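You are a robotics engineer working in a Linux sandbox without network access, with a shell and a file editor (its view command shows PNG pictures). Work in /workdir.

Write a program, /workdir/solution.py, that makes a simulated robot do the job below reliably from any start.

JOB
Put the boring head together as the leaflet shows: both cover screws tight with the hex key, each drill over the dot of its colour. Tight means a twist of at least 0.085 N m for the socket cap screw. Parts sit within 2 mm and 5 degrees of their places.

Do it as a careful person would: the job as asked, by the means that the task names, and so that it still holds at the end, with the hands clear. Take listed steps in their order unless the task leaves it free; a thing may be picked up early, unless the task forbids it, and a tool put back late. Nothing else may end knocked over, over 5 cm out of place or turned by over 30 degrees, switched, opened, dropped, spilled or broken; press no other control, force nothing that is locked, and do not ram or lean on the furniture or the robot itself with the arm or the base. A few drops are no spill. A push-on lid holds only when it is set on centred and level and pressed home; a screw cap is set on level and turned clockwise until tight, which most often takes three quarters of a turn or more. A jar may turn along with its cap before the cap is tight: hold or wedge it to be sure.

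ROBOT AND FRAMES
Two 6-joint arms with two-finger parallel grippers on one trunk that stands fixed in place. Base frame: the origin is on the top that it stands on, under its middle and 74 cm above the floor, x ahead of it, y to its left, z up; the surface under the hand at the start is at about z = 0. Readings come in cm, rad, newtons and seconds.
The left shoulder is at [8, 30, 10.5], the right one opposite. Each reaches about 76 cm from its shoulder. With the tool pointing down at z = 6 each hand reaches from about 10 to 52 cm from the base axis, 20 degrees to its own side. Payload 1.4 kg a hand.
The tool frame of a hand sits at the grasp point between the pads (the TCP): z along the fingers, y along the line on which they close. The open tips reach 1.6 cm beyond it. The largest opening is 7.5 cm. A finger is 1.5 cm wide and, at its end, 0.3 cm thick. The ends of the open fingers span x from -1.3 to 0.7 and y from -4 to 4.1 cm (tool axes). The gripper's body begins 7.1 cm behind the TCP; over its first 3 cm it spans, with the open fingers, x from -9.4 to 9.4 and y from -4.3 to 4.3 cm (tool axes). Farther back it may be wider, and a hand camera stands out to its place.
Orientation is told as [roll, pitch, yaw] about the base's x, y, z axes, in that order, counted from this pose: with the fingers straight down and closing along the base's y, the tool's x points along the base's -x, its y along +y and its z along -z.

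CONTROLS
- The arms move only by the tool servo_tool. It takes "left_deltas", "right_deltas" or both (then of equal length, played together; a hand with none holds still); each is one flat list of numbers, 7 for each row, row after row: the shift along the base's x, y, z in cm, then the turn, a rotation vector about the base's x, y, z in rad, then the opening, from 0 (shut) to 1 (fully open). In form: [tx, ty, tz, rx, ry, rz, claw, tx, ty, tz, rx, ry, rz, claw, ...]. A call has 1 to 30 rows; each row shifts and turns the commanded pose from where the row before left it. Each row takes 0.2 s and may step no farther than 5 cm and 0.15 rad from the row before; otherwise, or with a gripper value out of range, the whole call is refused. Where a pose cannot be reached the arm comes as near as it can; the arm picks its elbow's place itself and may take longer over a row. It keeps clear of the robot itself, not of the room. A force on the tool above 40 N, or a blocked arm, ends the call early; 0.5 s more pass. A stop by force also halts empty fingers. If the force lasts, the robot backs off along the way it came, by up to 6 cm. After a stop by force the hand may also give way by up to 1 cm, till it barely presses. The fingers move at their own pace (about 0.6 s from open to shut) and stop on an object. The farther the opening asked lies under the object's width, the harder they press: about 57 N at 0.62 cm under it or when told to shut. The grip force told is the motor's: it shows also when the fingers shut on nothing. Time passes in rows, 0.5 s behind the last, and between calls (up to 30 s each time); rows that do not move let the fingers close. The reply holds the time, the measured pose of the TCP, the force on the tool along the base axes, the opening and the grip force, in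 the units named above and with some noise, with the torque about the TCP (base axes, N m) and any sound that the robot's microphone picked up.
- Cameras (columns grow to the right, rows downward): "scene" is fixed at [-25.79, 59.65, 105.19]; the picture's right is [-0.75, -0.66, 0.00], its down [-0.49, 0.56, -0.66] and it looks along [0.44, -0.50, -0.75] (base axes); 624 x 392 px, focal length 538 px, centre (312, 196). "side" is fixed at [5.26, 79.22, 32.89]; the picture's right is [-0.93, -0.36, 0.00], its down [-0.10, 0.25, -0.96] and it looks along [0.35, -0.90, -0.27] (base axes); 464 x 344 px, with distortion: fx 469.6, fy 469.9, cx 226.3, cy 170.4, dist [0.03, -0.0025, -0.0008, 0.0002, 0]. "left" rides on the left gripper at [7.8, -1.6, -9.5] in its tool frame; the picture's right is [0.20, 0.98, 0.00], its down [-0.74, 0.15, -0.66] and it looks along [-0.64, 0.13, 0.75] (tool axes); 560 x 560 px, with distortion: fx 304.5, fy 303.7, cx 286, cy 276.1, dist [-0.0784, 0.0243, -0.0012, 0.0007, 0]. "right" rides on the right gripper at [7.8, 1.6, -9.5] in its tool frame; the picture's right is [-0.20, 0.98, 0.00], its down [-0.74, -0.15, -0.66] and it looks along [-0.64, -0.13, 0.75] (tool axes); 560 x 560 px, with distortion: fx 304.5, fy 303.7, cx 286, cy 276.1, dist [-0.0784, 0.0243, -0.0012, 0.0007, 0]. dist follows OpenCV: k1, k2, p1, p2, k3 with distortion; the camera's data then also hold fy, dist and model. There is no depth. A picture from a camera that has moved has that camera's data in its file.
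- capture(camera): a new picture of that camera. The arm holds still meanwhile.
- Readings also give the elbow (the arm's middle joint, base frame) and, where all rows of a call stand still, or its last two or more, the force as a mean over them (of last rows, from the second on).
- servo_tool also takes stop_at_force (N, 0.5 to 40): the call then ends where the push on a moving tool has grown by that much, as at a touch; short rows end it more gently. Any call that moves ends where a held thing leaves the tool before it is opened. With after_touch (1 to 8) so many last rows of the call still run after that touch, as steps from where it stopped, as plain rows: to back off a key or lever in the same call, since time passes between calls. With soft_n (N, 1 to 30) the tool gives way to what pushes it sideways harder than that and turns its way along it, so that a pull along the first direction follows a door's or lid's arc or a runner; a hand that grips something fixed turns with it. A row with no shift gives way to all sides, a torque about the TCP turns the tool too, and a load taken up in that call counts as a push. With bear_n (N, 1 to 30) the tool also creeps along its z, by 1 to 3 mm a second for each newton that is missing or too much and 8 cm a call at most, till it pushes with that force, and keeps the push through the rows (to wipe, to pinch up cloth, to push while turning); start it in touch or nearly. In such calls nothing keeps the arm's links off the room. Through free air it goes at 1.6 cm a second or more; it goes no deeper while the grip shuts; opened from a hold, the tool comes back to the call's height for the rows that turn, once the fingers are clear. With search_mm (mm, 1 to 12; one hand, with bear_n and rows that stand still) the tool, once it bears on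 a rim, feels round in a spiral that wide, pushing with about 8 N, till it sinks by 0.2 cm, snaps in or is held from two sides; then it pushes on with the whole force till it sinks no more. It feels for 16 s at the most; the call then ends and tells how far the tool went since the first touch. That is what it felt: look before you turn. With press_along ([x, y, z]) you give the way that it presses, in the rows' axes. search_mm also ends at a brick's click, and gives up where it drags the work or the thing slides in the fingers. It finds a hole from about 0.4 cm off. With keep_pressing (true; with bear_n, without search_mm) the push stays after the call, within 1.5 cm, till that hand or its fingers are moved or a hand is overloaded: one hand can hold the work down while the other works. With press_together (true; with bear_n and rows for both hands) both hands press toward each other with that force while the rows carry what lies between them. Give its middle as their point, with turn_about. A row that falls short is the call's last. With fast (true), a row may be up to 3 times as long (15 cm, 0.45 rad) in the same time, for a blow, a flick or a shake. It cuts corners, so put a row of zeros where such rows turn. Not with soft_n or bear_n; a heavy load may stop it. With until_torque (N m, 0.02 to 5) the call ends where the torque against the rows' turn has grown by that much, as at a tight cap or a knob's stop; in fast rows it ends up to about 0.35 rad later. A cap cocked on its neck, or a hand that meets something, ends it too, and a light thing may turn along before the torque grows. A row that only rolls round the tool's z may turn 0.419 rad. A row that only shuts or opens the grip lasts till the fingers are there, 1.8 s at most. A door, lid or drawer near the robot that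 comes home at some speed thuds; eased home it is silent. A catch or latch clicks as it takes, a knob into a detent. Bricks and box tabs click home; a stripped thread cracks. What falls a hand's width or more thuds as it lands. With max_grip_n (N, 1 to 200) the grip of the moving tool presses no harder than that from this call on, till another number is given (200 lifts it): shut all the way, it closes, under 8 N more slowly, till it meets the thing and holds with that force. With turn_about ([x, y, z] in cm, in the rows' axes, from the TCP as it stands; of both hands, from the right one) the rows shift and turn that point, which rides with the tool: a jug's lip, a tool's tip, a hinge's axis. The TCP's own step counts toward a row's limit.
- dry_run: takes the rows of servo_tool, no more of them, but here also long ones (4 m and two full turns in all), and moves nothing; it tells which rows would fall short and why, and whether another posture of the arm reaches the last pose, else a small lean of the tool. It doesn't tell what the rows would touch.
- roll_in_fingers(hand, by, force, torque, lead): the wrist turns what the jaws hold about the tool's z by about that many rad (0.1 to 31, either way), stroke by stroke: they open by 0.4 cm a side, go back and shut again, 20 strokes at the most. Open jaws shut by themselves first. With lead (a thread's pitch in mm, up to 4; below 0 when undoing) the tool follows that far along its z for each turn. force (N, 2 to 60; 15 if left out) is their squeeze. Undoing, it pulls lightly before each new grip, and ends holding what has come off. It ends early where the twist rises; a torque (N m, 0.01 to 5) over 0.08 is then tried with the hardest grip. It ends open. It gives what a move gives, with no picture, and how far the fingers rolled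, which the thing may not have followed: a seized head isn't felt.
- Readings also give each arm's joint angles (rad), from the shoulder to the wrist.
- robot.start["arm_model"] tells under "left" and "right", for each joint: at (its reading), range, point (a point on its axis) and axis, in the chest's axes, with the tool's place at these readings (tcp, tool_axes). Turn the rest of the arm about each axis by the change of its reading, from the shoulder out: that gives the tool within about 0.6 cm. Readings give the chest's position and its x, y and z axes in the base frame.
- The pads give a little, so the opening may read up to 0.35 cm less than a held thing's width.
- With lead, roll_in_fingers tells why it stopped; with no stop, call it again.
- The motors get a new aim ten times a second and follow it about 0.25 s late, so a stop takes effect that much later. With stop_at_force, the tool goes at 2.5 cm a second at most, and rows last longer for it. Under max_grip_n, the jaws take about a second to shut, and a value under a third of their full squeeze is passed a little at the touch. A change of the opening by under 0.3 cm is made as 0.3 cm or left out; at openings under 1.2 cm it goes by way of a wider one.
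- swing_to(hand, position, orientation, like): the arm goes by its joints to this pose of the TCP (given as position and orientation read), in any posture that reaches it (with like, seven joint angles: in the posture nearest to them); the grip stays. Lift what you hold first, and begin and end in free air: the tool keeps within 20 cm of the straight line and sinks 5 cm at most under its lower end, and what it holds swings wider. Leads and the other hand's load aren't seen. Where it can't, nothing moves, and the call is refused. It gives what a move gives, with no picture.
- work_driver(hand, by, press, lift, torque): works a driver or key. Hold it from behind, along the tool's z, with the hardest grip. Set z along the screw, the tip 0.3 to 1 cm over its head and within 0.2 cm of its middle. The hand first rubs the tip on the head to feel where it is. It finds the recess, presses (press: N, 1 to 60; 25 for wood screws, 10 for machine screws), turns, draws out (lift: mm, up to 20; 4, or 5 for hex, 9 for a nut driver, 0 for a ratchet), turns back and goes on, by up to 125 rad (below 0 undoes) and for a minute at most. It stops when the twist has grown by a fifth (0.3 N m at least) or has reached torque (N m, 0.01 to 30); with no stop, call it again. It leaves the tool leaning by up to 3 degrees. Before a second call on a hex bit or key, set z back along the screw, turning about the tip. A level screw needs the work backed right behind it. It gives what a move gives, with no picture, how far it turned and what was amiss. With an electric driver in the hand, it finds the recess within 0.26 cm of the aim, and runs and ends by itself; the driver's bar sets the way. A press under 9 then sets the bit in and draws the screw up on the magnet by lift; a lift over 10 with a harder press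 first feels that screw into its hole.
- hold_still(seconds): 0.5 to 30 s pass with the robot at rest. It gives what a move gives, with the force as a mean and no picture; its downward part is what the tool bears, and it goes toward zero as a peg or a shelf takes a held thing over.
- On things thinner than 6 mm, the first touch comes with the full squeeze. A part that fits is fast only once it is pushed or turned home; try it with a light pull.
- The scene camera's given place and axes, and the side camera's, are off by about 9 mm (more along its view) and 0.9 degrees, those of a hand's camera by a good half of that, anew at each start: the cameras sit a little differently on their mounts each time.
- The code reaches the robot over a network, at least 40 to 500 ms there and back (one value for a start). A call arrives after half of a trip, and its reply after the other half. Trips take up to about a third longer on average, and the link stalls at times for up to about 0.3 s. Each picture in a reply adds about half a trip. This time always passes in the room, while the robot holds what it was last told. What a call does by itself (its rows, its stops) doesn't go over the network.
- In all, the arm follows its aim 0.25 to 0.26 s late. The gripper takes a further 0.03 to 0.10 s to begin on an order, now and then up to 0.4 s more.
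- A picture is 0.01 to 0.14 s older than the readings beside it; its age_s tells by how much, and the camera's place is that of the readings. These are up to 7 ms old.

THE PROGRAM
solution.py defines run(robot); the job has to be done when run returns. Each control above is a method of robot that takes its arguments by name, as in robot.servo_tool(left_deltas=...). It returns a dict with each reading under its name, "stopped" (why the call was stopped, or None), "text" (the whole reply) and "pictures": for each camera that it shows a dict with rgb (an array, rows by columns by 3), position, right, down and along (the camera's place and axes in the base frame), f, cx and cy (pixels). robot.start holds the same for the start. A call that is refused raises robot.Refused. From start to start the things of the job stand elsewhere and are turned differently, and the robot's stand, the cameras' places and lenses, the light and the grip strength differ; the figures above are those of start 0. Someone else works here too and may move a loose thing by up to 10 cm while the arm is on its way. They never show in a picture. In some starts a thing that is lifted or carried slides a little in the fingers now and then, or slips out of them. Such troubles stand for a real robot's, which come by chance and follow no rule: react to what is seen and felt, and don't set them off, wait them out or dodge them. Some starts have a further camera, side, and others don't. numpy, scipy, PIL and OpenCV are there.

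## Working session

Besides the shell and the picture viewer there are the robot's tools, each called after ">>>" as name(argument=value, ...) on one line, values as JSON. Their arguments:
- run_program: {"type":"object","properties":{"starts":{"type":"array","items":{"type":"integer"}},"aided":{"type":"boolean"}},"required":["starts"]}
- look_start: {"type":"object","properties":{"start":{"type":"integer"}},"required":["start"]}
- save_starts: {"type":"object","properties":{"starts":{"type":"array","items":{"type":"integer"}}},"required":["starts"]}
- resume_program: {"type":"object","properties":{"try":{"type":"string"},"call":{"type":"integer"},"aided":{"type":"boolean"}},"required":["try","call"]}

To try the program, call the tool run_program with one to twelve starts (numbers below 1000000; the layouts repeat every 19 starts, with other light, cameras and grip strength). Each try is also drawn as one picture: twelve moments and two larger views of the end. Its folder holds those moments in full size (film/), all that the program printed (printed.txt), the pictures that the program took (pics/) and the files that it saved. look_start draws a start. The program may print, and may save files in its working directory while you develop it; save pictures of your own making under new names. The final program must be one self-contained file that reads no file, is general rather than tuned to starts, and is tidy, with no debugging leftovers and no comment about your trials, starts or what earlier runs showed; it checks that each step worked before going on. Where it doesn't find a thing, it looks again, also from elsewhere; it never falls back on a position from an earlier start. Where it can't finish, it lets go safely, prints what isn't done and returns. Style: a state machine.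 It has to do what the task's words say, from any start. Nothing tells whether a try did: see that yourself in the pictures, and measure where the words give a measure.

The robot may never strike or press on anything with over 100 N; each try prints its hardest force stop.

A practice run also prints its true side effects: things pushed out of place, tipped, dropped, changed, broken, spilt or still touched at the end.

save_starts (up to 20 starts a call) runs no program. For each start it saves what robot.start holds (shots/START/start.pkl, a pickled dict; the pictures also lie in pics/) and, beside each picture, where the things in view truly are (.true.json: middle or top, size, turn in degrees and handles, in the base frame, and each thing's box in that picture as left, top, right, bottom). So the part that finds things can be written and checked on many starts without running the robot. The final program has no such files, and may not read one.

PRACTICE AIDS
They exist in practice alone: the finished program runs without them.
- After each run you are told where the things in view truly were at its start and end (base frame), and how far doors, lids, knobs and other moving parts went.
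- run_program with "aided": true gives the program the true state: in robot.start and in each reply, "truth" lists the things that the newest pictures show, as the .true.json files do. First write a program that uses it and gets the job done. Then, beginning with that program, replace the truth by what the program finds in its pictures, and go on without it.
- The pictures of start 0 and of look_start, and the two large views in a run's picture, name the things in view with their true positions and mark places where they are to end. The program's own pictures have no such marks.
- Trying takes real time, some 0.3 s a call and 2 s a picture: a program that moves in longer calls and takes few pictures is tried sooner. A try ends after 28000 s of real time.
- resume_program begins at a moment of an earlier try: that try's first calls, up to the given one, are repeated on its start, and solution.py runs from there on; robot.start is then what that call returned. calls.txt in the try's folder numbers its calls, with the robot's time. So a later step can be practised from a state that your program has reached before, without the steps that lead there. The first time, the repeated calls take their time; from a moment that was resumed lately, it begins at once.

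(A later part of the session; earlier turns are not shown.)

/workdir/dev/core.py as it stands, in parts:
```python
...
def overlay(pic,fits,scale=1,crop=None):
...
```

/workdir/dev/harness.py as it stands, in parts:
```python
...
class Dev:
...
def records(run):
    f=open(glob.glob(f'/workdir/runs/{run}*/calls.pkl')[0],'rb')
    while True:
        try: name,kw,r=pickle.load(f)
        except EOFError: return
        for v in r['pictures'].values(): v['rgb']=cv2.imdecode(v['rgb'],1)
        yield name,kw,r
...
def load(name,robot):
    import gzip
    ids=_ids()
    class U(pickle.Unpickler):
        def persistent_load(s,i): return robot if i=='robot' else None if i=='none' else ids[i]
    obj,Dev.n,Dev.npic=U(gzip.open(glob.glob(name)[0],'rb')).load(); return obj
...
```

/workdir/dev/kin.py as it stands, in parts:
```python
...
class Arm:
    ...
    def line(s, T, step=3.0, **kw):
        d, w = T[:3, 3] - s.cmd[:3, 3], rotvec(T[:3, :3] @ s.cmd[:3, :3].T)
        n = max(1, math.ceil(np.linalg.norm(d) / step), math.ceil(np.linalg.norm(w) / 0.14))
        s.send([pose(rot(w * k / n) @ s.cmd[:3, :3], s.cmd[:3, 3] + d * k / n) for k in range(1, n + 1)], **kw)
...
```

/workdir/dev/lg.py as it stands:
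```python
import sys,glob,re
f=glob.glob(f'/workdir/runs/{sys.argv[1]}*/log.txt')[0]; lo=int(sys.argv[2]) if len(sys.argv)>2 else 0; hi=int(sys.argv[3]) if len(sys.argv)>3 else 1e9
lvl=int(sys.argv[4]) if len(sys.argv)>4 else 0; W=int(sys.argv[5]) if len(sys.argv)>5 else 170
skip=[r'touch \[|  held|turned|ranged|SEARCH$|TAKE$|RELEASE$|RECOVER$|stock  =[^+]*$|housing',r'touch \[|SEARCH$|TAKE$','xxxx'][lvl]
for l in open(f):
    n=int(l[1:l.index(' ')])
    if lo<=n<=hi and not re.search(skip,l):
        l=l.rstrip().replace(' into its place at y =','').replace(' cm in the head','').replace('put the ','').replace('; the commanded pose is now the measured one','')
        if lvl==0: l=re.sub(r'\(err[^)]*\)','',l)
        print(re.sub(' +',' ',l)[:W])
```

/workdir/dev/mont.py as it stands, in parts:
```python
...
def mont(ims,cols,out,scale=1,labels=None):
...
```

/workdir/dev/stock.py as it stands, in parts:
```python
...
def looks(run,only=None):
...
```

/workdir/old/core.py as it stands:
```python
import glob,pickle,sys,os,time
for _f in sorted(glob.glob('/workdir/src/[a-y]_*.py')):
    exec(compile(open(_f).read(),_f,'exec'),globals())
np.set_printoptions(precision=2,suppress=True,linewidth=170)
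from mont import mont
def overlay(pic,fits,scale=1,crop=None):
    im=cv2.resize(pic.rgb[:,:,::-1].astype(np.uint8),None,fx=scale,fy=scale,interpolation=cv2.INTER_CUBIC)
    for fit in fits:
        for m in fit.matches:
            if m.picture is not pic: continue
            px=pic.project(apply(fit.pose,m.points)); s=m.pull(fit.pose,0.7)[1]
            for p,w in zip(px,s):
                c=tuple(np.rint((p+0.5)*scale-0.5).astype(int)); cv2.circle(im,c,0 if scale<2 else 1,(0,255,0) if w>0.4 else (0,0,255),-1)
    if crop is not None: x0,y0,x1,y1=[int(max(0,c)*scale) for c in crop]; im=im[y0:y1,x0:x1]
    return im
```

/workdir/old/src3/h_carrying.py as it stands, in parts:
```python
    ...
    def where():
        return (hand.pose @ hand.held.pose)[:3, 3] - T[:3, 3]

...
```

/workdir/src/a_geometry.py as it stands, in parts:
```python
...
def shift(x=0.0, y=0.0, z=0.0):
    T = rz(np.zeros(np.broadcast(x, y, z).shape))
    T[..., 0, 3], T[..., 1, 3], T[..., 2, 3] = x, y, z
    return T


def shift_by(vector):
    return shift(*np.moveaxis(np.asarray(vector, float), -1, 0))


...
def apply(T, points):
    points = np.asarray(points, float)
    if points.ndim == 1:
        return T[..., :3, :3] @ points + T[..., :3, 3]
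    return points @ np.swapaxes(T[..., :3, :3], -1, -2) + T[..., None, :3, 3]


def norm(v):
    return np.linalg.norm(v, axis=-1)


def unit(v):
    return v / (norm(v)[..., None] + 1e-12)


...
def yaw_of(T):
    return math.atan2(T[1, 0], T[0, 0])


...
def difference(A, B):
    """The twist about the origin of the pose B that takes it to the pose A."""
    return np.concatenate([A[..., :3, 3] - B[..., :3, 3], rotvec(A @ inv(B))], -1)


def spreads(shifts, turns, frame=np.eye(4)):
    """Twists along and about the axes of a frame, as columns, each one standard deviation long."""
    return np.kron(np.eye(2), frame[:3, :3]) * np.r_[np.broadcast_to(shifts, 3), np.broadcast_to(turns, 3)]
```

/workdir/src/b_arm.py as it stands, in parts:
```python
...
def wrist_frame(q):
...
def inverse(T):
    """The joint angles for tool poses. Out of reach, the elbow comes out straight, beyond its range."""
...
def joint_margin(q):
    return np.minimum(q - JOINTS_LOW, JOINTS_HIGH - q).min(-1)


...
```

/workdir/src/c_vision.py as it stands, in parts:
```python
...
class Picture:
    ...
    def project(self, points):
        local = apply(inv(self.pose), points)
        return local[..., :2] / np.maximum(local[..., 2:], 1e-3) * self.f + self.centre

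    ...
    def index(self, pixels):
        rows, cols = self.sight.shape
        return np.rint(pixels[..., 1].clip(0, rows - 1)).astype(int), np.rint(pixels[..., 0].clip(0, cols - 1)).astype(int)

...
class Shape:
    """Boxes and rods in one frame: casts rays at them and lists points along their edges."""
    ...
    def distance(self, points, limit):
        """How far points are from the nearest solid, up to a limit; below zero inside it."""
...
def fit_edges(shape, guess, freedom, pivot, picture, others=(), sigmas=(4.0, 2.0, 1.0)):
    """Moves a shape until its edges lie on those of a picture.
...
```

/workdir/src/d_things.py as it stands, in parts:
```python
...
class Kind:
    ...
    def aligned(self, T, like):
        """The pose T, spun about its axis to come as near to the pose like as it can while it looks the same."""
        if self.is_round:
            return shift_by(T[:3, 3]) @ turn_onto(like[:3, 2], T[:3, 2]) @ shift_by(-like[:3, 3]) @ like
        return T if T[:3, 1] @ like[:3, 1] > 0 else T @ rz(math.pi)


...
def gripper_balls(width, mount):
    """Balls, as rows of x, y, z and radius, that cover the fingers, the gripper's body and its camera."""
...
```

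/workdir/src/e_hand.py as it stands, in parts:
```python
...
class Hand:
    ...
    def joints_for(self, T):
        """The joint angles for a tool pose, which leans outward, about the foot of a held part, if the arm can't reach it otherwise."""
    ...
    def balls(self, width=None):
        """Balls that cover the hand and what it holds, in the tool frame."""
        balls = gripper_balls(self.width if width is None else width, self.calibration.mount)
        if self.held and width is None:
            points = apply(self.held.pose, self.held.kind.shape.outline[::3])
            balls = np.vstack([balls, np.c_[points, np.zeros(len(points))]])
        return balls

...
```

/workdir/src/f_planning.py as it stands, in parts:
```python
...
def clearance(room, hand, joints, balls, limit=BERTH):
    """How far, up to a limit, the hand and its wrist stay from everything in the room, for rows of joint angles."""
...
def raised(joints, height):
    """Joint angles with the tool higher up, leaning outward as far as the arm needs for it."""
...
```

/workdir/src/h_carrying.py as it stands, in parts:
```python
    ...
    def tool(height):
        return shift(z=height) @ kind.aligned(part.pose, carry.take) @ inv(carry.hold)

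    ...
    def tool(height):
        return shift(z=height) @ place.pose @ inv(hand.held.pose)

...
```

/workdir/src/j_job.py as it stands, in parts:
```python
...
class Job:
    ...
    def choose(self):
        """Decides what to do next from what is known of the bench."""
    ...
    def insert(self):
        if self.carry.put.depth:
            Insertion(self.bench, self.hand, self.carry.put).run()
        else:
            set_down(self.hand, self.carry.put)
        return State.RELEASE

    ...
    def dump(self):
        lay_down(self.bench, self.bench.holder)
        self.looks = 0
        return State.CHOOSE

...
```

View /workdir/v/a.png

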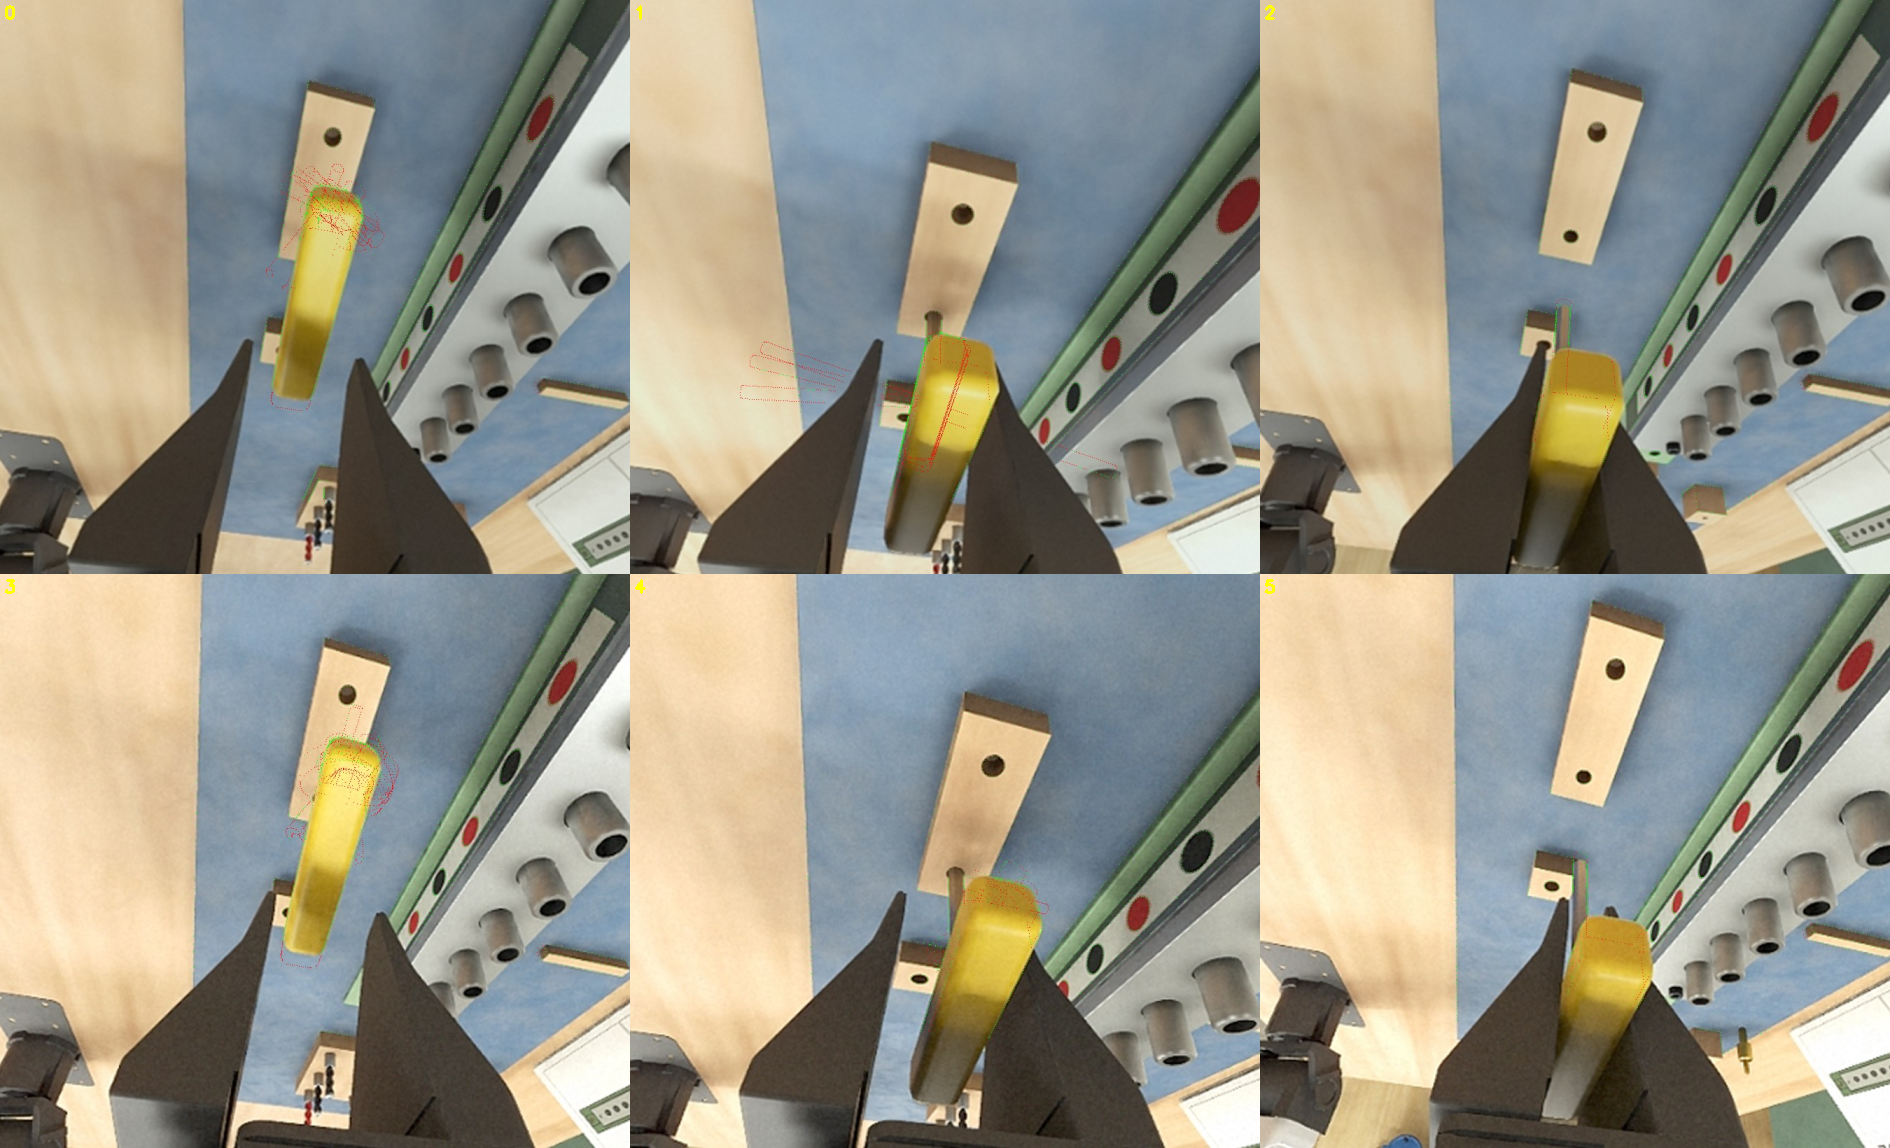

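```bash
cd /workdir/dev; cat > /tmp/a.py <<'E'
from e4 import *
for s in (52,54,55,56,57,58,59):
  last=None; out=[]
  for i,(n,k,r) in enumerate(records(f'030_start{s}')):
    for t in (r.get('truth') or []) if n in('capture','start') else []:
        if 'key' in t['name'] and 'centre' in t and t['centre'][2]<6 and t!=last: last=t; out.append((i,t))
  print(s,*[(i,t['centre'],t['yaw'],t['tilt'],t['foot_top_z']) for i,t in out][:8])
print(out[0])
E
PYTHONPATH=$PYTHONPATH:. python /tmp/a.py | cut -c1-600; grep -i -h "key" ../runs/030_start56/printed.txt | head -3; ls ../runs/030_start56
```

```text
52
54 (0, [48.0, -32.0, 5.6], -90.0, 0, [1.1, 10.1]) (520, [27.4, 0.8, 5.7], 92.0, 3, [1.0, 10.4]) (778, [27.5, -0.5, 5.6], 90.0, 14, [0.4, 10.9]) (1275, [48.1, -31.9, 5.6], -89.0, 0, [1.1, 10.1])
55
56
57 (0, [48.0, -32.0, 5.6], -90.0, 0, [1.1, 10.1]) (559, [27.5, 1.5, 5.6], 90.0, 14, [0.4, 10.9])
58 (0, [48.0, -22.0, 5.6], -90.0, 0, [1.1, 10.1]) (627, [27.5, 7.0, 5.6], -90.0, 14, [0.4, 10.9]) (930, [27.6, 6.1, 5.7], -89.0, 0, [1.2, 10.2])
59 (0, [48.0, -22.0, 5.6], -90.0, 0, [1.1, 10.1]) (497, [27.5, 7.0, 5.6], -90.0, 14, [0.4, 10.9]) (884, [27.1, 7.0, 5.6], -90.0, 15, [0.3, 10.9]) (914, [27.1, 7.0, 5.6], -91.0, 15, [0.3, 10.9]) (992, [26.9, 7.0, 5.6], -91.0, 16, [0.3, 10.9]) (1164, [28.1, 6.3, 5.7], -90.0, 9, [0.9, 10.4])
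(0, {'name': 'yellow t-handle hex key', 'centre': [48.0, -22.0, 5.6], 'size': [7.2, 1.6, 9.0], 'yaw': -90.0, 'tilt': 0, 'foot_top_z': [1.1, 10.1]})
Not done: put the key back into its block.
calls.pkl
calls.txt
film
film.png
log.txt
looks.pkl
ov
pics
printed.txt
s
solution.py
```

```bash
cd /workdir/dev; cat > /tmp/a.py <<'E'
from stock import *
ims=[]
for run,ns in (('030_start59',(111,112)),('030_start58',(126,))):
  for p,d in looks(run,ns):
    k=[q for q in d['parts'] if q.kind is KEY][0]; print(ph(k.pose),k.middle,yaw_of(k.pose))
    T=shift(-10,2.0,5.6)@rx(-math.radians(14))@shift(z=-4.5); print(ph(T))
    oth=d['fixtures']+[s for q in d['parts'] if q is not k for s in q.solids]
    f=fit_edges(KEY.shape,T,spreads(0.0001,0.00001),T[:3,3],p,oth,(1,)); c=p.project(apply(T,KEY.mark)); print(f.support)
    ims.append(overlay(p,[f],4,(c[0]-70,c[1]-110,c[0]+70,c[1]+90)))
mont(ims,3,'/workdir/v/a.png',1)
E
PYTHONPATH=$PYTHONPATH:. python /tmp/a.py
```

```text
[-10.02 1.08 1.22] t0.2 h-89 [-10.02   1.06   5.72] -3.137242754667083
[-10.00 0.91 1.23] t14.0 h90
0.7098028706943091
[-10.00 0.96 0.91] t4.3 h87 [-9.98  1.29  5.4 ] -3.1235584221697557
[-10.00 0.91 1.23] t14.0 h90
0.6282843741321084
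[-10.03 1.01 1.15] t0.4 h-109 [-10.04   0.98   5.65] -3.1360977754475896
[-10.00 0.91 1.23] t14.0 h90
0.3946644221084794
```

View /workdir/v/a.png

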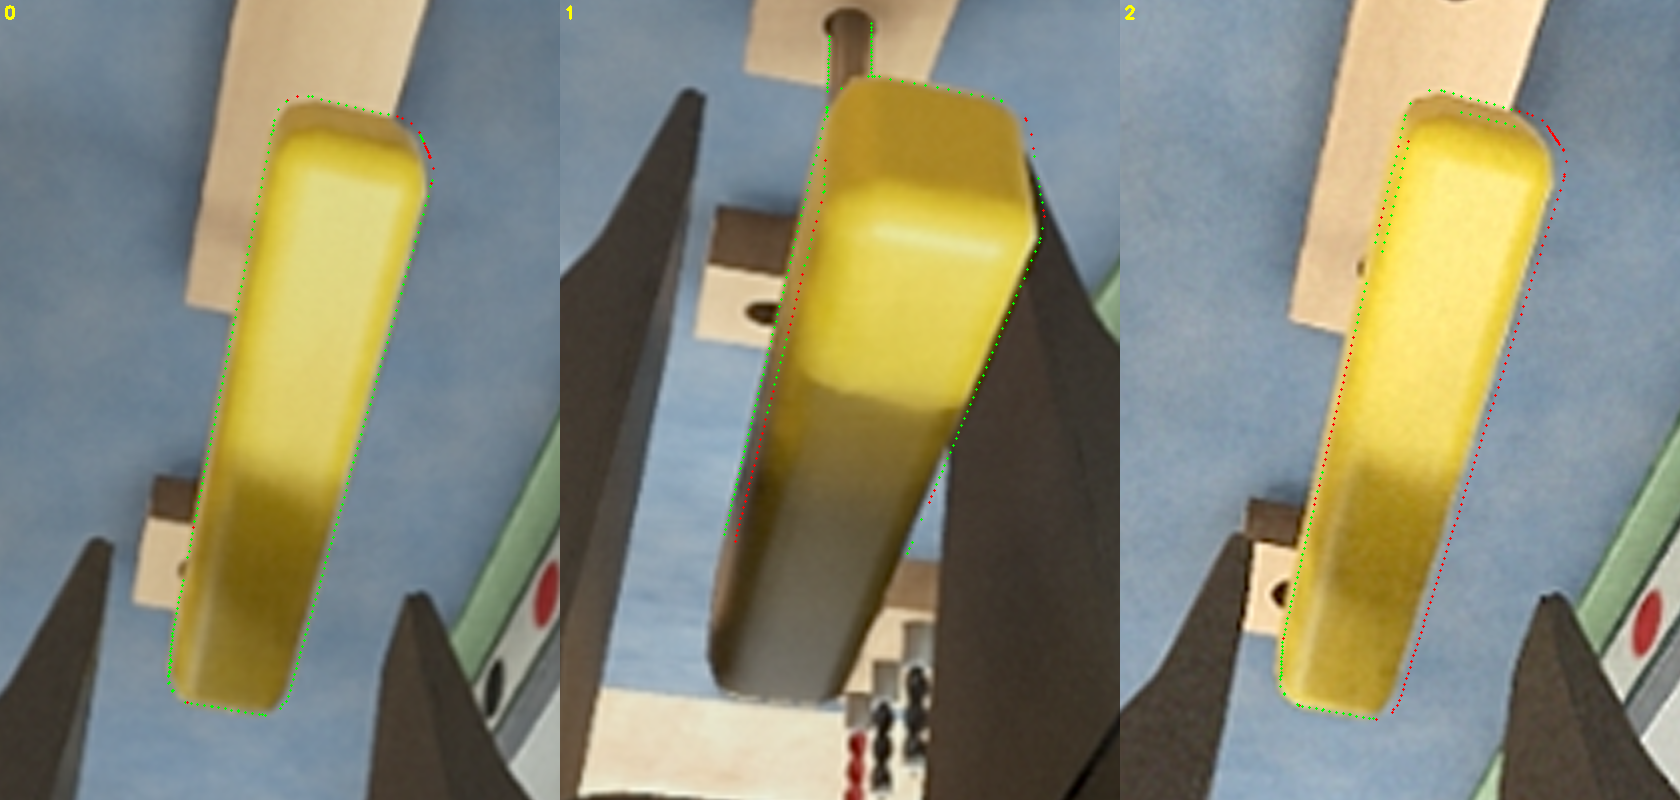

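```bash
cd /workdir/dev; cat > /tmp/a.py <<'E'
from e4 import *
import re
runs=sorted(glob.glob('/workdir/runs/0[23]*/calls.pkl'))
out=[];near=[]
for f in runs:
    run=f.split('/')[-2]
    if int(run[:3])<26: continue
    g=open(f,'rb')
    i=-1
    while True:
        try: n,k,r=pickle.load(g)
        except Exception: break
        i+=1
        if n!='servo_tool': continue
        h='left' if 'left_deltas' in k else 'right'
        roll,pitch,yaw=r[h+'_orientation']; T=shift_by(r[h+'_position'])@rz(yaw)@ry(pitch)@rx(roll)@DOWN
        m=[l for l in r['text'].split('\n') if 'would meet' in l]
        if m: print(run,i,h,T[:3,3],'z',T[:3,2],'x',T[:3,0],r[h+'_gripper_width'],m[0][:260])
        if norm(T[:2,3])<30: near.append((h,T,bool(m),r[h+'_gripper_width'],run,i))
pickle.dump(near,open('/tmp/near.pkl','wb')); print(len(near))
E
PYTHONPATH=$PYTHONPATH:. python /tmp/a.py; python lg.py 030_start51 640 2000 0 150 | head -40
```

```text
030_start51 58 left [22.14 26.84  6.71] z [ 0.12 -0.01 -0.99] x [-0.94  0.33 -0.12] 2.78 left hand out of reach, approached as far as the arm can: row 2 (row 2: the arm would meet the robot's body; short by 0.6 cm and 0.0 rad)
030_start51 60 left [22.13 26.84  6.7 ] z [ 0.12 -0.01 -0.99] x [-0.94  0.33 -0.12] 2.78 left hand out of reach, approached as far as the arm can: row 1 (row 1: the arm would meet the robot's body; short by 0.6 cm and 0.017 rad)
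030_start51 62 left [22.09 26.85  6.65] z [ 0.12 -0.02 -0.99] x [-0.94  0.33 -0.12] 2.78 left hand out of reach, approached as far as the arm can: row 1 (row 1: the arm would meet the robot's body; short by 0.3 cm and 0.0 rad)
030_start51 590 left [20.36 19.48  9.58] z [ 0.56 -0.25 -0.79] x [-0.73  0.3  -0.61] 2.23 left hand out of reach, approached as far as the arm can: row 1 (row 1: the arm would meet the robot's body; short by 1.4 cm and 0.035 rad)
030_start51 592 left [20.35 19.48  9.57] z [ 0.56 -0.25 -0.79] x [-0.73  0.3  -0.61] 2.23 left hand out of reach, approached as far as the arm can: row 1 (row 1: the arm would meet the robot's body; short by 1.8 cm and 0.035 rad)
030_start51 593 left [20.35 19.48  9.56] z [ 0.56 -0.25 -0.79] x [-0.73  0.3  -0.61] 2.23 left hand out of reach, approached as far as the arm can: row 1 (row 1: the arm would meet the robot's body; short by 1.5 cm and 0.035 rad)
030_start51 594 left [20.35 19.48  9.56] z [ 0.56 -0.25 -0.79] x [-0.73  0.3  -0.61] 2.23 left hand out of reach, approached as far as the arm can: row 1 (row 1: the arm would meet the robot's body; short by 1.5 cm and 0.0 rad)
030_start51 596 left [20.35 19.48  9.55] z [ 0.56 -0.25 -0.79] x [-0.73  0.3  -0.61] 2.23 left hand out of reach, approached as far as the arm can: row 1 (row 1: the arm would meet the robot's body; short by 1.9 cm and 0.017 rad)
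030_start51 597 left [20.34 19.48  9.55] z [ 0.56 -0.25 -0.79] x [-0.73  0.3  -0.61] 2.23 left hand out of reach, approached as far as the arm can: row 1 (row 1: the arm would meet the robot's body; short by 1.7 cm and 0.017 rad)
030_start51 598 left [20.34 19.48  9.55] z [ 0.56 -0.25 -0.79] x [-0.73  0.3  -0.61] 2.23 left hand out of reach, approached as far as the arm can: row 1 (row 1: the arm would meet the robot's body; short by 1.7 cm and 0.017 rad)
030_start51 606 left [19.27 19.64  9.28] z [ 0.54 -0.24 -0.81] x [-0.74  0.31 -0.59] 2.2 left hand out of reach, approached as far as the arm can: row 1 (row 1: the arm would meet the robot's body; short by 0.7 cm and 0.0 rad)
030_start51 607 left [19.27 19.64  9.28] z [ 0.54 -0.24 -0.81] x [-0.74  0.31 -0.59] 2.2 left hand out of reach, approached as far as the arm can: row 1 (row 1: the arm would meet the robot's body; short by 1.1 cm and 0.0 rad)
030_start51 608 left [19.27 19.64  9.27] z [ 0.54 -0.24 -0.81] x [-0.74  0.31 -0.59] 2.2 left hand out of reach, approached as far as the arm can: row 1 (row 1: the arm would meet the robot's body; short by 1.4 cm and 0.0 rad)
030_start51 610 left [19.27 19.64  9.26] z [ 0.54 -0.24 -0.81] x [-0.74  0.31 -0.59] 2.2 left hand out of reach, approached as far as the arm can: row 1 (row 1: the arm would meet the robot's body; short by 1.8 cm and 0.0 rad)
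030_start51 611 left [19.26 19.64  9.26] z [ 0.54 -0.24 -0.81] x [-0.74  0.31 -0.59] 2.2 left hand out of reach, approached as far as the arm can: row 1 (row 1: the arm would meet the robot's body; short by 1.6 cm and 0.0 rad)
030_start51 612 left [19.26 19.64  9.26] z [ 0.54 -0.24 -0.81] x [-0.74  0.31 -0.59] 2.2 left hand out of reach, approached as far as the arm can: row 1 (row 1: the arm would meet the robot's body; short by 1.5 cm and 0.0 rad)
2231
#779 p176 1310s GIVE_UP
#781 p177 1312s INSPECT
#784 p178 1318s INSPECT
#787 p179 1323s INSPECT
#790 p180 1328s FINISH
```

```bash
cd /workdir/dev; cp ../solution.py ../old/stub.py; cat > e5.py <<'E'
from harness import *
def probe(robot):
    h=Hand(robot,'left',np.eye(4)); mount=h.calibration.mount; rnd=np.random.default_rng(1); out=[]
    feet=Shape(ROBOT_FEET); balls=gripper_balls(3,mount)
    while len(out)<700:
        T=shift(rnd.uniform(6,30),rnd.uniform(-2,52),rnd.uniform(1.5,14))@rz(rnd.uniform(0,6.3))@ry(rnd.uniform(0,1.15))@rz(rnd.uniform(0,6.3))@DOWN
        q=inverse(inv(SHOULDERS['left'])@T)
        if joint_margin(q)<0.05: continue
        P=apply(T,balls[:,:3])
        if (P[:,2]-balls[:,3]).min()<0: continue
        c=clearance(feet,h,q[None],balls,8)[0]
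        if not -0.5<c<4.5: continue
        over=shift(z=3)@T
        d=difference(T,h.reading)
        try: r=robot.dry_run(left_deltas=[*d,0.4])
        except robot.Refused as e: print(e); continue
        out.append((T,q,c,r['text']))
        if len(out)<6: print(c,r['text'][:500],list(r))
    pickle.dump((mount,out),open('probe.pkl','wb'))
E
cat > ../solution.py <<'E'
import sys; sys.path.insert(0,'/workdir/dev')
from e5 import *
def run(robot):
    probe(robot)
E
```

```text
(no output)
```

>>> run_program(starts=[0], aided=true)

```text
start 0: the program ran to its end; ended at 159 s after 700 calls; force stops 0; side effects: none; picture: runs/031_start0/film.png
truly, at the start (base frame, cm): geared spindle middle [51.9, 11.1, 3.5], turned -155.0 degrees; red dowel drill middle [39.5, -28.0, 4.1], turned -90.0 degrees; geared spindle middle [46.7, 23.7, 3.5], turned -168.0 degrees; black dowel drill middle [39.5, -32.4, 4.1], turned -90.0 degrees; geared spindle middle [47.9, 18.1, 3.5], turned -51.0 degrees; red dowel drill middle [34.5, -36.8, 4.1], turned -90.0 degrees; geared spindle middle [23.7, 18.8, 3.5], turned -110.0 degrees; black dowel drill middle [34.5, -28.0, 4.1], turned -90.0 degrees; geared spindle middle [30.9, 34.1, 2.6], turned 104.0 degrees; red dowel drill middle [39.5, -36.8, 4.1], turned -90.0 degrees; geared spindle middle [28.8, 4.0, 3.5], turned -7.0 degrees; black dowel drill middle [34.5, -32.4, 4.1], turned -90.0 degrees; gear cover plate middle [48.3, -5.0, 2.2], turned -89.0 degrees; brass index pin middle [51.3, -33.5, 3.4], turned 82.0 degrees; socket cap screw middle [21.0, 2.7, 0.9], turned -176.0 degrees; yellow t-handle hex key middle [48.0, -32.0, 5.6], turned -90.0 degrees
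truly, at the end (base frame, cm): geared spindle middle [51.9, 11.1, 3.5], turned -155.0 degrees; red dowel drill middle [39.5, -28.0, 4.1], turned -90.0 degrees; geared spindle middle [46.7, 23.7, 3.5], turned -168.0 degrees; black dowel drill middle [39.5, -32.4, 4.1], turned -90.0 degrees; geared spindle middle [47.9, 18.1, 3.5], turned -51.0 degrees; red dowel drill middle [34.5, -36.8, 4.1], turned -90.0 degrees; geared spindle middle [23.7, 18.8, 3.5], turned -110.0 degrees; black dowel drill middle [34.5, -28.0, 4.1], turned -90.0 degrees; geared spindle middle [30.9, 34.1, 2.6], turned 104.0 degrees; red dowel drill middle [39.5, -36.8, 4.1], turned -90.0 degrees; geared spindle middle [28.8, 4.0, 3.5], turned -7.0 degrees; black dowel drill middle [34.5, -32.4, 4.1], turned -90.0 degrees; gear cover plate middle [48.3, -5.0, 2.2], turned -89.0 degrees; brass index pin middle [51.3, -33.5, 3.4], turned 82.0 degrees; socket cap screw middle [21.0, 2.7, 0.9], turned -176.0 degrees; yellow t-handle hex key middle [48.0, -32.0, 5.6], turned -90.0 degrees
1.240935909071916 left hand would fall short: row 1 (row 1: the arm would meet the robot's body; short by 1.5 cm and 0.052 rad; no clear posture reaches the last pose from here; it does with the tool turned by [-0.157, 0.209, -0.035] rad about the base axes) ['stopped', 'text', 'left hand would fall short', 'truth', 'pictures']
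2.1287870244401423 every row is in reach ['stopped', 'text', 'every row is in reach', 'truth', 'pictures']
3.12323918455352 every row is in reach ['stopped', 'text', 'every row is in reach', 'truth', 'pictures']
1.5167442476462014 every row is in reach ['stopped', 'text', 'every row is in reach', 'truth', 'pictures']
2.3767924748928664 left hand would fall short: row 1 (row 1: the arm would meet the robot's body; short by 1.9 cm and 0.07 rad; no clear posture reaches the last pose from here; it does with the tool turned by [-0.105, 0.209, 0.105] rad about the base axes) ['stopped', 'text', 'left hand would fall short', 'truth', 'pictures']
```

```bash
cd /workdir/dev; cp ../old/stub.py ../solution.py; cat > /tmp/a.py <<'E'
from harness import *
import re
mount,out=pickle.load(open('/workdir/runs/031_start0/probe.pkl','rb'))
bad=np.array(['would meet' in o[3] for o in out]); ok=np.array(['every row' in o[3] for o in out]); c=np.array([o[2] for o in out])
print(bad.sum(),ok.sum()); 
other=[re.sub(r'[\d.]+','#',o[3])[:110] for o in out if 'would meet' not in o[3] and 'every row' not in o[3]]
from collections import Counter; print(Counter(other).most_common(5))
print(Counter(re.sub(r'-?[\d.]+','#',o[3])[60:190] for o in out if 'would meet' in o[3]).most_common(6))
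for lo in np.arange(-0.5,4.5,0.5): k=(c>=lo)&(c<lo+.5); print(lo,bad[k].sum(),ok[k].sum())
im=np.full((700,1400,3),255,np.uint8)
for (T,q,cc,t),b,o in zip(out,bad,ok):
    if not(b or o): continue
    p=apply(inv(SHOULDERS['left']@rz(q[0])),apply(T,mount[:3,3])); col=(0,0,255) if b else (0,170,0)
    cv2.circle(im,(int(100+30*math.hypot(*p[:2])),int(400-25*p[2])),3,col,-1)
    cv2.circle(im,(int(900+22*p[0]),int(350-22*p[1])),3,col,-1)
cv2.drawMarker(im,(100,400),(0,0,0)); cv2.drawMarker(im,(900,350),(0,0,0)); cv2.line(im,(400,0),(400,700),(200,200,200)); cv2.circle(im,(900,350),220,(200,200,200))
cv2.imwrite('/workdir/v/a.png',im)
E
PYTHONPATH=$PYTHONPATH:. python /tmp/a.py
```

```text
148 514
[('left hand would fall short: row # (row #: joint # at its end (# is at the shoulder); short by # cm and # rad; ', 38)]
[(" the robot's body; short by # cm and # rad; no clear posture reaches the last pose from here; it does with the tool turned by [#, ", 91), (" the robot's body; short by # cm and # rad; no clear posture reaches the last pose from here)", 40), (" the robot's body; short by # cm and # rad; another posture of the arm reaches the last pose)", 17)]
-0.5 41 23
0.0 27 25
0.5 23 41
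1.0 18 43
1.5 15 46
2.0 13 69
2.5 2 63
3.0 4 67
3.5 3 70
4.0 2 67
```

View /workdir/v/a.png

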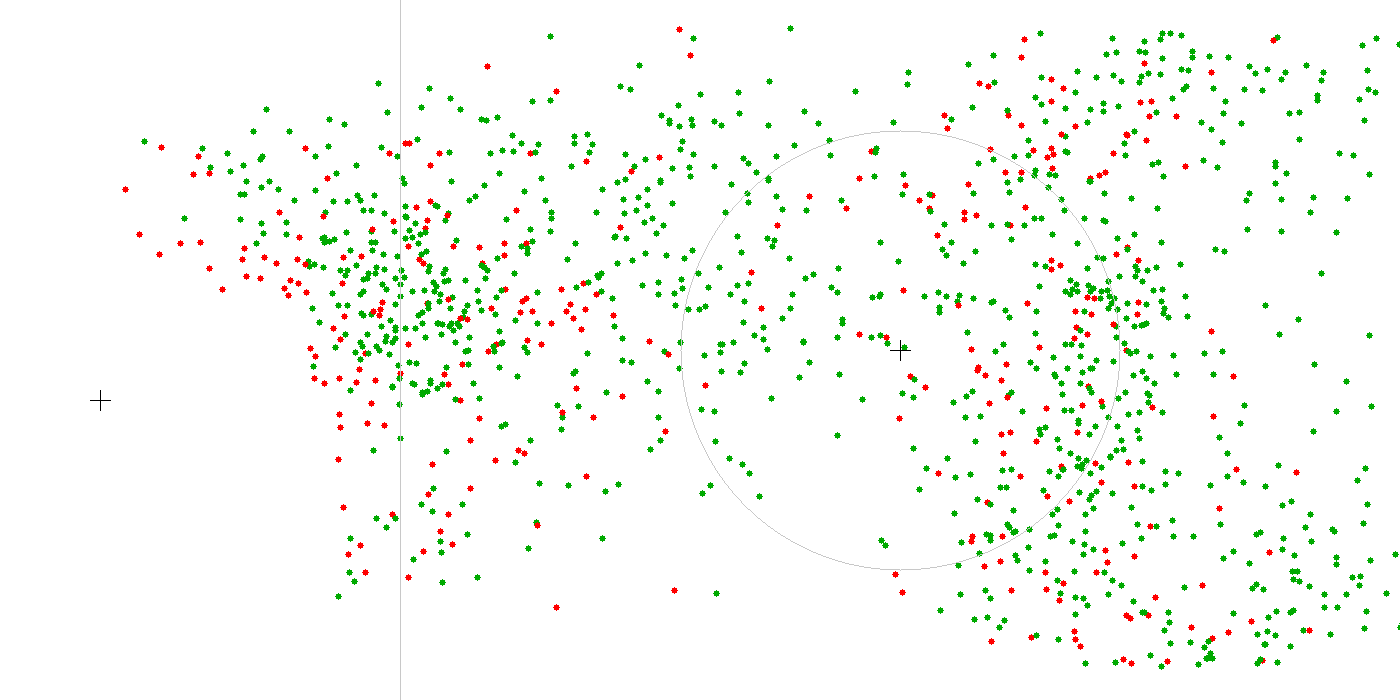

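```bash
cd /workdir/dev; cat > /tmp/a.py <<'E'
from harness import *
import re
mount,out=pickle.load(open('/workdir/runs/031_start0/probe.pkl','rb'))
out=[o for o in out if 'would meet' in o[3] or 'every row' in o[3]]
out=[o for o in out if 'another posture' not in o[3]]
bad=np.array(['would meet' in o[3] for o in out]); B=gripper_balls(3,mount); nf=2*len(FINGER_SKIN)
G={'fing':B[:nf],'rail':B[nf:nf+36],'motor':B[nf+36:nf+38],'cam':B[nf+38:]}
def seg(P,a,b):
    t=((P-a)@(b-a)/((b-a)@(b-a))).clip(0,1); return norm(P-a-t[:,None]*(b-a))
F={}
for T,q,c,t in out:
    S=SHOULDERS['left']@rz(q[0]); sh=apply(S,(2,0,0)); el=apply(S,(2+26.4*math.sin(q[1]),0,26.4*math.cos(q[1])))
    W=SHOULDERS['left']@wrist_frame(q)
    g={k:(apply(T,v[:,:3]),v[:,3]) for k,v in G.items()}; g['wrist']=(apply(W,WRIST_BALLS[:,:3]),WRIST_BALLS[:,3])
    for k,(P,r) in g.items():
        for n,d in dict(col=seg(P,np.array([6,30,0.]),np.array([6,30,7.])),col2=seg(P,np.array([6,30,0.]),np.array([6,30,11.])),sh=norm(P-sh),up=seg(P,sh,el),trunk=seg(P,np.zeros(3),UP*70),plate=Shape([box((2,10),(19.5,40.5),(0,0.6),0)]).distance(P,20)).items():
            F.setdefault((k,n),[]).append((d-r).min())
F={k:np.array(v) for k,v in F.items()}
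left=bad.copy(); lost=np.zeros(len(bad),bool)
for _ in range(9):
    best=max(((((v<=th)&left).sum()-0.8*((v<=th)&~bad&~lost).sum(),k,th) for k,v in F.items() for th in v[left]),key=lambda x:x[0])
    m=F[best[1]]<=best[2]; print(best[1],round(best[2],2),(m&left).sum(),(m&~bad&~lost).sum()); left&=~m; lost|=m&~bad
print(left.sum(),bad.sum(),lost.sum())
pickle.dump((F,bad),open('/tmp/F.pkl','wb'))
E
PYTHONPATH=$PYTHONPATH:. python /tmp/a.py
```

```text
('rail', 'up') 5.25 72 13
('cam', 'up') 2.76 15 2
('cam', 'col') 6.84 12 6
('fing', 'col') 7.67 8 3
('cam', 'col2') 5.54 3 1
('cam', 'plate') 2.25 2 1
('fing', 'trunk') 5.26 1 0
('fing', 'plate') 2.38 2 2
('motor', 'plate') 6.68 2 2
14 131 30
```

```bash
cd /workdir/dev; cat > /tmp/a.py <<'E'
from harness import *
from scipy.optimize import minimize
mount,out=pickle.load(open('/workdir/runs/031_start0/probe.pkl','rb'))
out=[o for o in out if ('would meet' in o[3] or 'every row' in o[3]) and 'another posture' not in o[3]]
bad=np.array(['would meet' in o[3] for o in out]); T=np.array([o[0] for o in out]); q=np.array([o[1] for o in out])
S=SHOULDERS['left']@rz(q[:,0]); sh=apply(S,(2,0,0)); el=apply(S@shift(2)@ry(q[:,1]),(0,0,26.4))
def seg(P,a,b):
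    a=np.broadcast_to(a,(len(P),3))[:,None]; b=np.broadcast_to(b,(len(P),3))[:,None]
    t=(((P-a)*(b-a)).sum(-1)/((b-a)**2).sum(-1)).clip(0,1); return norm(P-a-t[...,None]*(b-a))
grid=np.mgrid[-14:11:1,-9:10:1,-18:3:1].reshape(3,-1).T; P=apply(T,grid)
D={'up':seg(P,sh,el),'col':seg(P,np.array([6,30,0.]),np.array([6,30,6.])),'sh':norm(P-sh[:,None]),'trunk':seg(P,np.zeros(3),UP*70)}
left=bad.copy(); lost=np.zeros(len(bad),bool)
for _ in range(8):
    best=(-1e9,)
    for k,d in D.items():
        o=np.argsort(d,0); g=np.cumsum((left*1.0-1.0*(~bad&~lost))[o],0); i,j=np.unravel_index(g.argmax(),g.shape)
        best=max(best,(g[i,j],k,j,d[o[i,j],j]))
    _,k,j,th=best; m=D[k][:,j]<=th; print(k,grid[j],round(th,2),(m&left).sum(),(m&~bad&~lost).sum()); left&=~m; lost|=m&~bad
print(left.sum(),mount[:3,3])
E
PYTHONPATH=$PYTHONPATH:. python /tmp/a.py
```

```text
col [-2  0 -5] 13.69 80 14
up [  8  -1 -12] 6.23 19 3
up [-6  2 -3] 8.96 4 0
up [  1  -9 -12] 3.75 4 0
up [-9 -9 -8] 2.43 3 0
up [  5  -6 -18] 1.09 2 0
up [ -5   9 -12] 2.4 2 0
up [ 10  -1 -14] 4.44 2 0
15 [ 7.88 -1.6  -9.29]
```

```bash
cd /workdir/dev; python - <<'E'
s=open('/tmp/a.py').read(); s=s[:s.index('grid=')]
s+='''
def margins(x):
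    A=apply(T,x[0:3][None]); C=apply(T,x[3:6][None]); F=apply(T,x[13:16][None]); a,b=np.array([6,30,x[6]]),np.array([6,30,x[7]]); s0=sh+unit(el-sh)*x[12]
    return np.c_[seg(A,a,b)-x[8],seg(A,s0,el)-x[9],seg(C,a,b)-x[10],seg(C,s0,el)-x[11],seg(F,a,b)-x[16],seg(F,s0,el)-x[17]]
def loss(x,s):
    m=-s*np.log(np.exp(-margins(x)/s).sum(1)); return np.logaddexp(0,np.where(bad,1,-1)*m/s).sum()+0.02*((x-x0)**2).sum()
x=x0=np.array([-3,0,-6,8,-1.5,-11,0,7,13,10,7,6,0,-4.4,0,-11,10,8.])
for s in (0.6,0.3,0.2): x=minimize(loss,x,args=(s,)).x
M=margins(x); m=M.min(1); print(x,'miss',(bad&(m>0)).sum(),'lost',(~bad&(m<0)).sum()); print(np.bincount(M.argmin(1)[bad&(m<0)],minlength=6)); print(np.sort(m[bad])[-25:])
for i in np.flatnonzero(bad&(m>0.7)): print(T[i,:3,3],q[i],m[i].round(1),out[i][3][75:200])
'''
open('/tmp/b.py','w').write(s)
E
PYTHONPATH=$PYTHONPATH:. python /tmp/b.py
```

```text
[ -2.83  -0.11  -4.62   7.87  -1.69 -11.62   0.     5.89  14.07   9.6    7.17   6.31  -2.41  -0.56   2.11 -23.22  12.47   6.38] miss 25 lost 25
[65  9  1 30  1  0]
[0.08 0.09 0.11 0.13 0.2  0.22 0.33 0.34 0.37 0.42 0.51 0.71 0.74 0.78 0.79 0.97 1.01 1.19 1.25 1.26 1.42 1.44 1.57 1.77 2.12]
[10.51 19.19  4.4 ] [-1.11  0.08  2.25  1.25 -0.05 -0.03] 0.8 dy; short by 1.9 cm and 0.07 rad; no clear posture reaches the last pose from here; it does with the tool turned by [-0.105, 
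[ 9.17 18.88  5.74] [-0.94  0.02  2.27  1.33 -0.08  0.66] 1.3 dy; short by 1.4 cm and 0.017 rad; no clear posture reaches the last pose from here; it does with the tool turned by [0.227, 
[12.49 37.38  8.9 ] [ 1.27 -0.06  2.25  1.46 -0.15  0.36] 0.7 dy; short by 0.4 cm and 0.017 rad; no clear posture reaches the last pose from here; it does with the tool turned by [-0.035,
[19.48 10.98  2.02] [-0.92 -0.52  2.72  0.28 -0.03  0.06] 1.3 dy; short by 2.0 cm and 0.07 rad; no clear posture reaches the last pose from here; it does with the tool turned by [0.052, 0
[15.78 48.62  5.39] [ 1.12 -1.11  2.91  0.4  -0.19 -0.62] 0.8 dy; short by 9.8 cm and 0.332 rad; no clear posture reaches the last pose from here; it does with the tool turned by [-0.227,
[14.84 16.63  7.25] [-0.48 -0.47  2.44  1.26 -0.22  1.84] 1.2 dy; short by 0.6 cm and 0.035 rad; no clear posture reaches the last pose from here; it does with the tool turned by [0.052, 
[ 6.12 42.77  2.69] [ 1.34 -0.27  2.47  1.1   0.4   1.12] 1.0 dy; short by 9.2 cm and 0.593 rad; no clear posture reaches the last pose from here)
[13.39 13.33  5.19] [-0.25 -0.55  2.81  0.8  -0.74  1.35] 1.0 dy; short by 0.5 cm and 0.017 rad; no clear posture reaches the last pose from here; it does with the tool turned by [-0.087,
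[11.03 15.44  3.78] [-1.5  -0.61  2.6   0.91  0.03 -0.94] 1.6 dy; short by 2.7 cm and 0.192 rad; no clear posture reaches the last pose from here; it does with the tool turned by [0.401, 
[10.06 20.37  7.27] [-1.27  0.18  2.16  1.47  0.17  0.42] 1.8 dy; short by 3.4 cm and 0.122 rad; no clear posture reaches the last pose from here; it does with the tool turned by [-0.314,
[ 6.42 13.02  3.95] [-2.24 -0.49  2.67  0.86  0.46 -1.08] 1.4 dy; short by 16.2 cm and 1.274 rad; no clear posture reaches the last pose from here; it does with the tool turned by [0.244,
[ 6.31 12.63 12.32] [-2.38 -0.92  2.58  1.15  0.58 -1.48] 2.1 dy; short by 13.1 cm and 0.89 rad; no clear posture reaches the last pose from here; it does with the tool turned by [0.209, 
[20.43 38.23  2.73] [ 1.14 -0.49  2.68  0.84 -0.83 -1.15] 0.7 dy; short by 3.6 cm and 0.122 rad; no clear posture reaches the last pose from here; it does with the tool turned by [0.035, 
[14.21 22.04  3.36] [-0.61  0.24  2.22  1.42 -0.36 -1.36] 1.4 dy; short by 0.4 cm and 0.017 rad; no clear posture reaches the last pose from here; it does with the tool turned by [0.157, 
```

```bash
cd /workdir/dev; python lg.py 030_start51 575 640 0 190 | grep -v '!!' | head -30; grep -n "TROUBLE\|PLAN" ../runs/030_start51/log.txt | tail -8 | cut -c1-200
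```

```text
#586 p121 887s PLAN screw 11.2 | screw[-13. 9. 1.3]t80 l g1.7 lean45 c3.3 @[0.06 11.16 4.00] t0.0 h-0
#600 p123 919s TROUBLE take the fingers closed to 0.00 cm on the screw
#602 p124 920s stock +screw[-13. 9. 1.3]t80
#602 p124 920s PLAN screw 11.2 | screw[-13. 9. 1.3]t80 l g1.7 lean45 c3.2 @[0.14 11.27 4.00] t0.0 h0
#614 p126 942s TROUBLE take the fingers closed to 0.00 cm on the screw
#616 p127 943s PLAN screw 11.2 | screw[ 8.4 -8.1 1.3]t80 r g1.7 lean-52 c7.1 @[0.14 11.27 4.00] t0.0 h0
#618 p127 956s TROUBLE take the right hand finds no clear way
#620 p128 958s look right no kit fit s0.00 n0
#620 p128 958s PLAN screw 11.2 | screw[ 8.4 -8.1 1.3]t80 r g1.7 lean-52 c7.3 @[0.14 11.27 4.00] t0.0 h0
#622 p128 966s TROUBLE take the right hand finds no clear way
#624 p129 969s look right no kit fit s0.00 n0
#624 p129 969s PLAN screw 11.2 | screw[ 8.4 -8.1 1.3]t80 l g1.7 lean-90 c2.7 @[-13.00 12.47 1.16] t80.2 h-90 > l g1.7 lean-60 c3.1 @[0.14 11.27 4.00] t0.0 h0
#627 p130 982s stock -screw[ 8.4 -8.1 1.3]t80
#627 p130 982s TROUBLE take the screw is not as it was
382:#602 p124 920s PLAN put the screw into its place at y = 11.2 cm in the head | screw[-13.    9.    1.3]t80 l g1.7 lean45 c3.2 @[0.14 11.27 4.00] t0.0 h0
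390:#614 p126 942s TROUBLE take the fingers closed to 0.00 cm on the screw
392:#616 p127 943s PLAN put the screw into its place at y = 11.2 cm in the head | screw[ 8.4 -8.1  1.3]t80 r g1.7 lean-52 c7.1 @[0.14 11.27 4.00] t0.0 h0
394:#618 p127 956s TROUBLE take the right hand finds no clear way
397:#620 p128 958s PLAN put the screw into its place at y = 11.2 cm in the head | screw[ 8.4 -8.1  1.3]t80 r g1.7 lean-52 c7.3 @[0.14 11.27 4.00] t0.0 h0
399:#622 p128 966s TROUBLE take the right hand finds no clear way
402:#624 p129 969s PLAN put the screw into its place at y = 11.2 cm in the head | screw[ 8.4 -8.1  1.3]t80 l g1.7 lean-90 c2.7 @[-13.00 12.47 1.16] t80.2 h-90 > l g1.7 lean-60 c3.1 @[0.14 11.27 4.00] 
405:#627 p130 982s TROUBLE take the screw is not as it was
```

```bash
cd /workdir/dev; cat > /tmp/a.py <<'E'
from e4 import *
Dev.verbose=0
class R: start={}; Refused=KeyError
j=load('/workdir/runs/030_start51/s/616.pkl',R); b=j.bench
for h in b.hands: print(h.name,h.joints,h.aim,h.width,len(h.calibration.sights))
j.choose(); c=j.carry; h=c.hand; T=shift(z=3.6)@SCREW.aligned(j.part.pose,c.take)@inv(c.hold); q=h.joints_for(T); print(q,joint_margin(q),T.round(2))
h.width=2.2
room=b.room(); print(clearance(room,h,np.array([h.aim,q]),h.balls()))
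for z in (0,1,2,4,7,11): r=raised(q,z); print(z,r,clearance(room,h,r[None],h.balls()),h.calibration.tool(r)[:3,3])
E
PYTHONPATH=$PYTHONPATH:. python /tmp/a.py
```

```text
left [-0.82 -0.87  2.53  0.89  0.24  0.34] [-0.84 -0.87  2.65  0.78  0.25  0.35] 3.51 103
right [-1.15 -0.1   1.76  1.09 -0.   -0.01] [-1.15 -0.1   1.76  1.09 -0.   -0.01] 2.23 9
[ 0.49  0.55  1.55  0.87  0.42 -2.02] 0.04074693658543138 [[-0.04  1.   -0.02  8.49]
 [ 0.88  0.05  0.46 -9.38]
 [ 0.46  0.   -0.89  6.16]
 [ 0.    0.    0.    1.  ]]
[2.   0.51]
0 [ 0.49  0.55  1.55  0.87  0.42 -2.02] [0.51] [ 8.53 -9.38  6.2 ]
1 [ 0.49  0.54  1.53  0.9   0.42 -2.02] [0.22] [ 8.52 -9.38  7.2 ]
2 [ 0.49  0.53  1.5   0.94  0.42 -2.02] [0.22] [ 8.52 -9.37  8.21]
4 [ 0.49  0.51  1.44  1.01  0.42 -2.02] [0.63] [ 8.51 -9.36 10.21]
7 [ 0.49  0.5   1.34  1.12  0.42 -2.02] [2.] [ 8.51 -9.35 13.23]
11 [ 0.49  0.51  1.17  1.29  0.42 -2.02] [2.] [ 8.49 -9.33 17.24]
```

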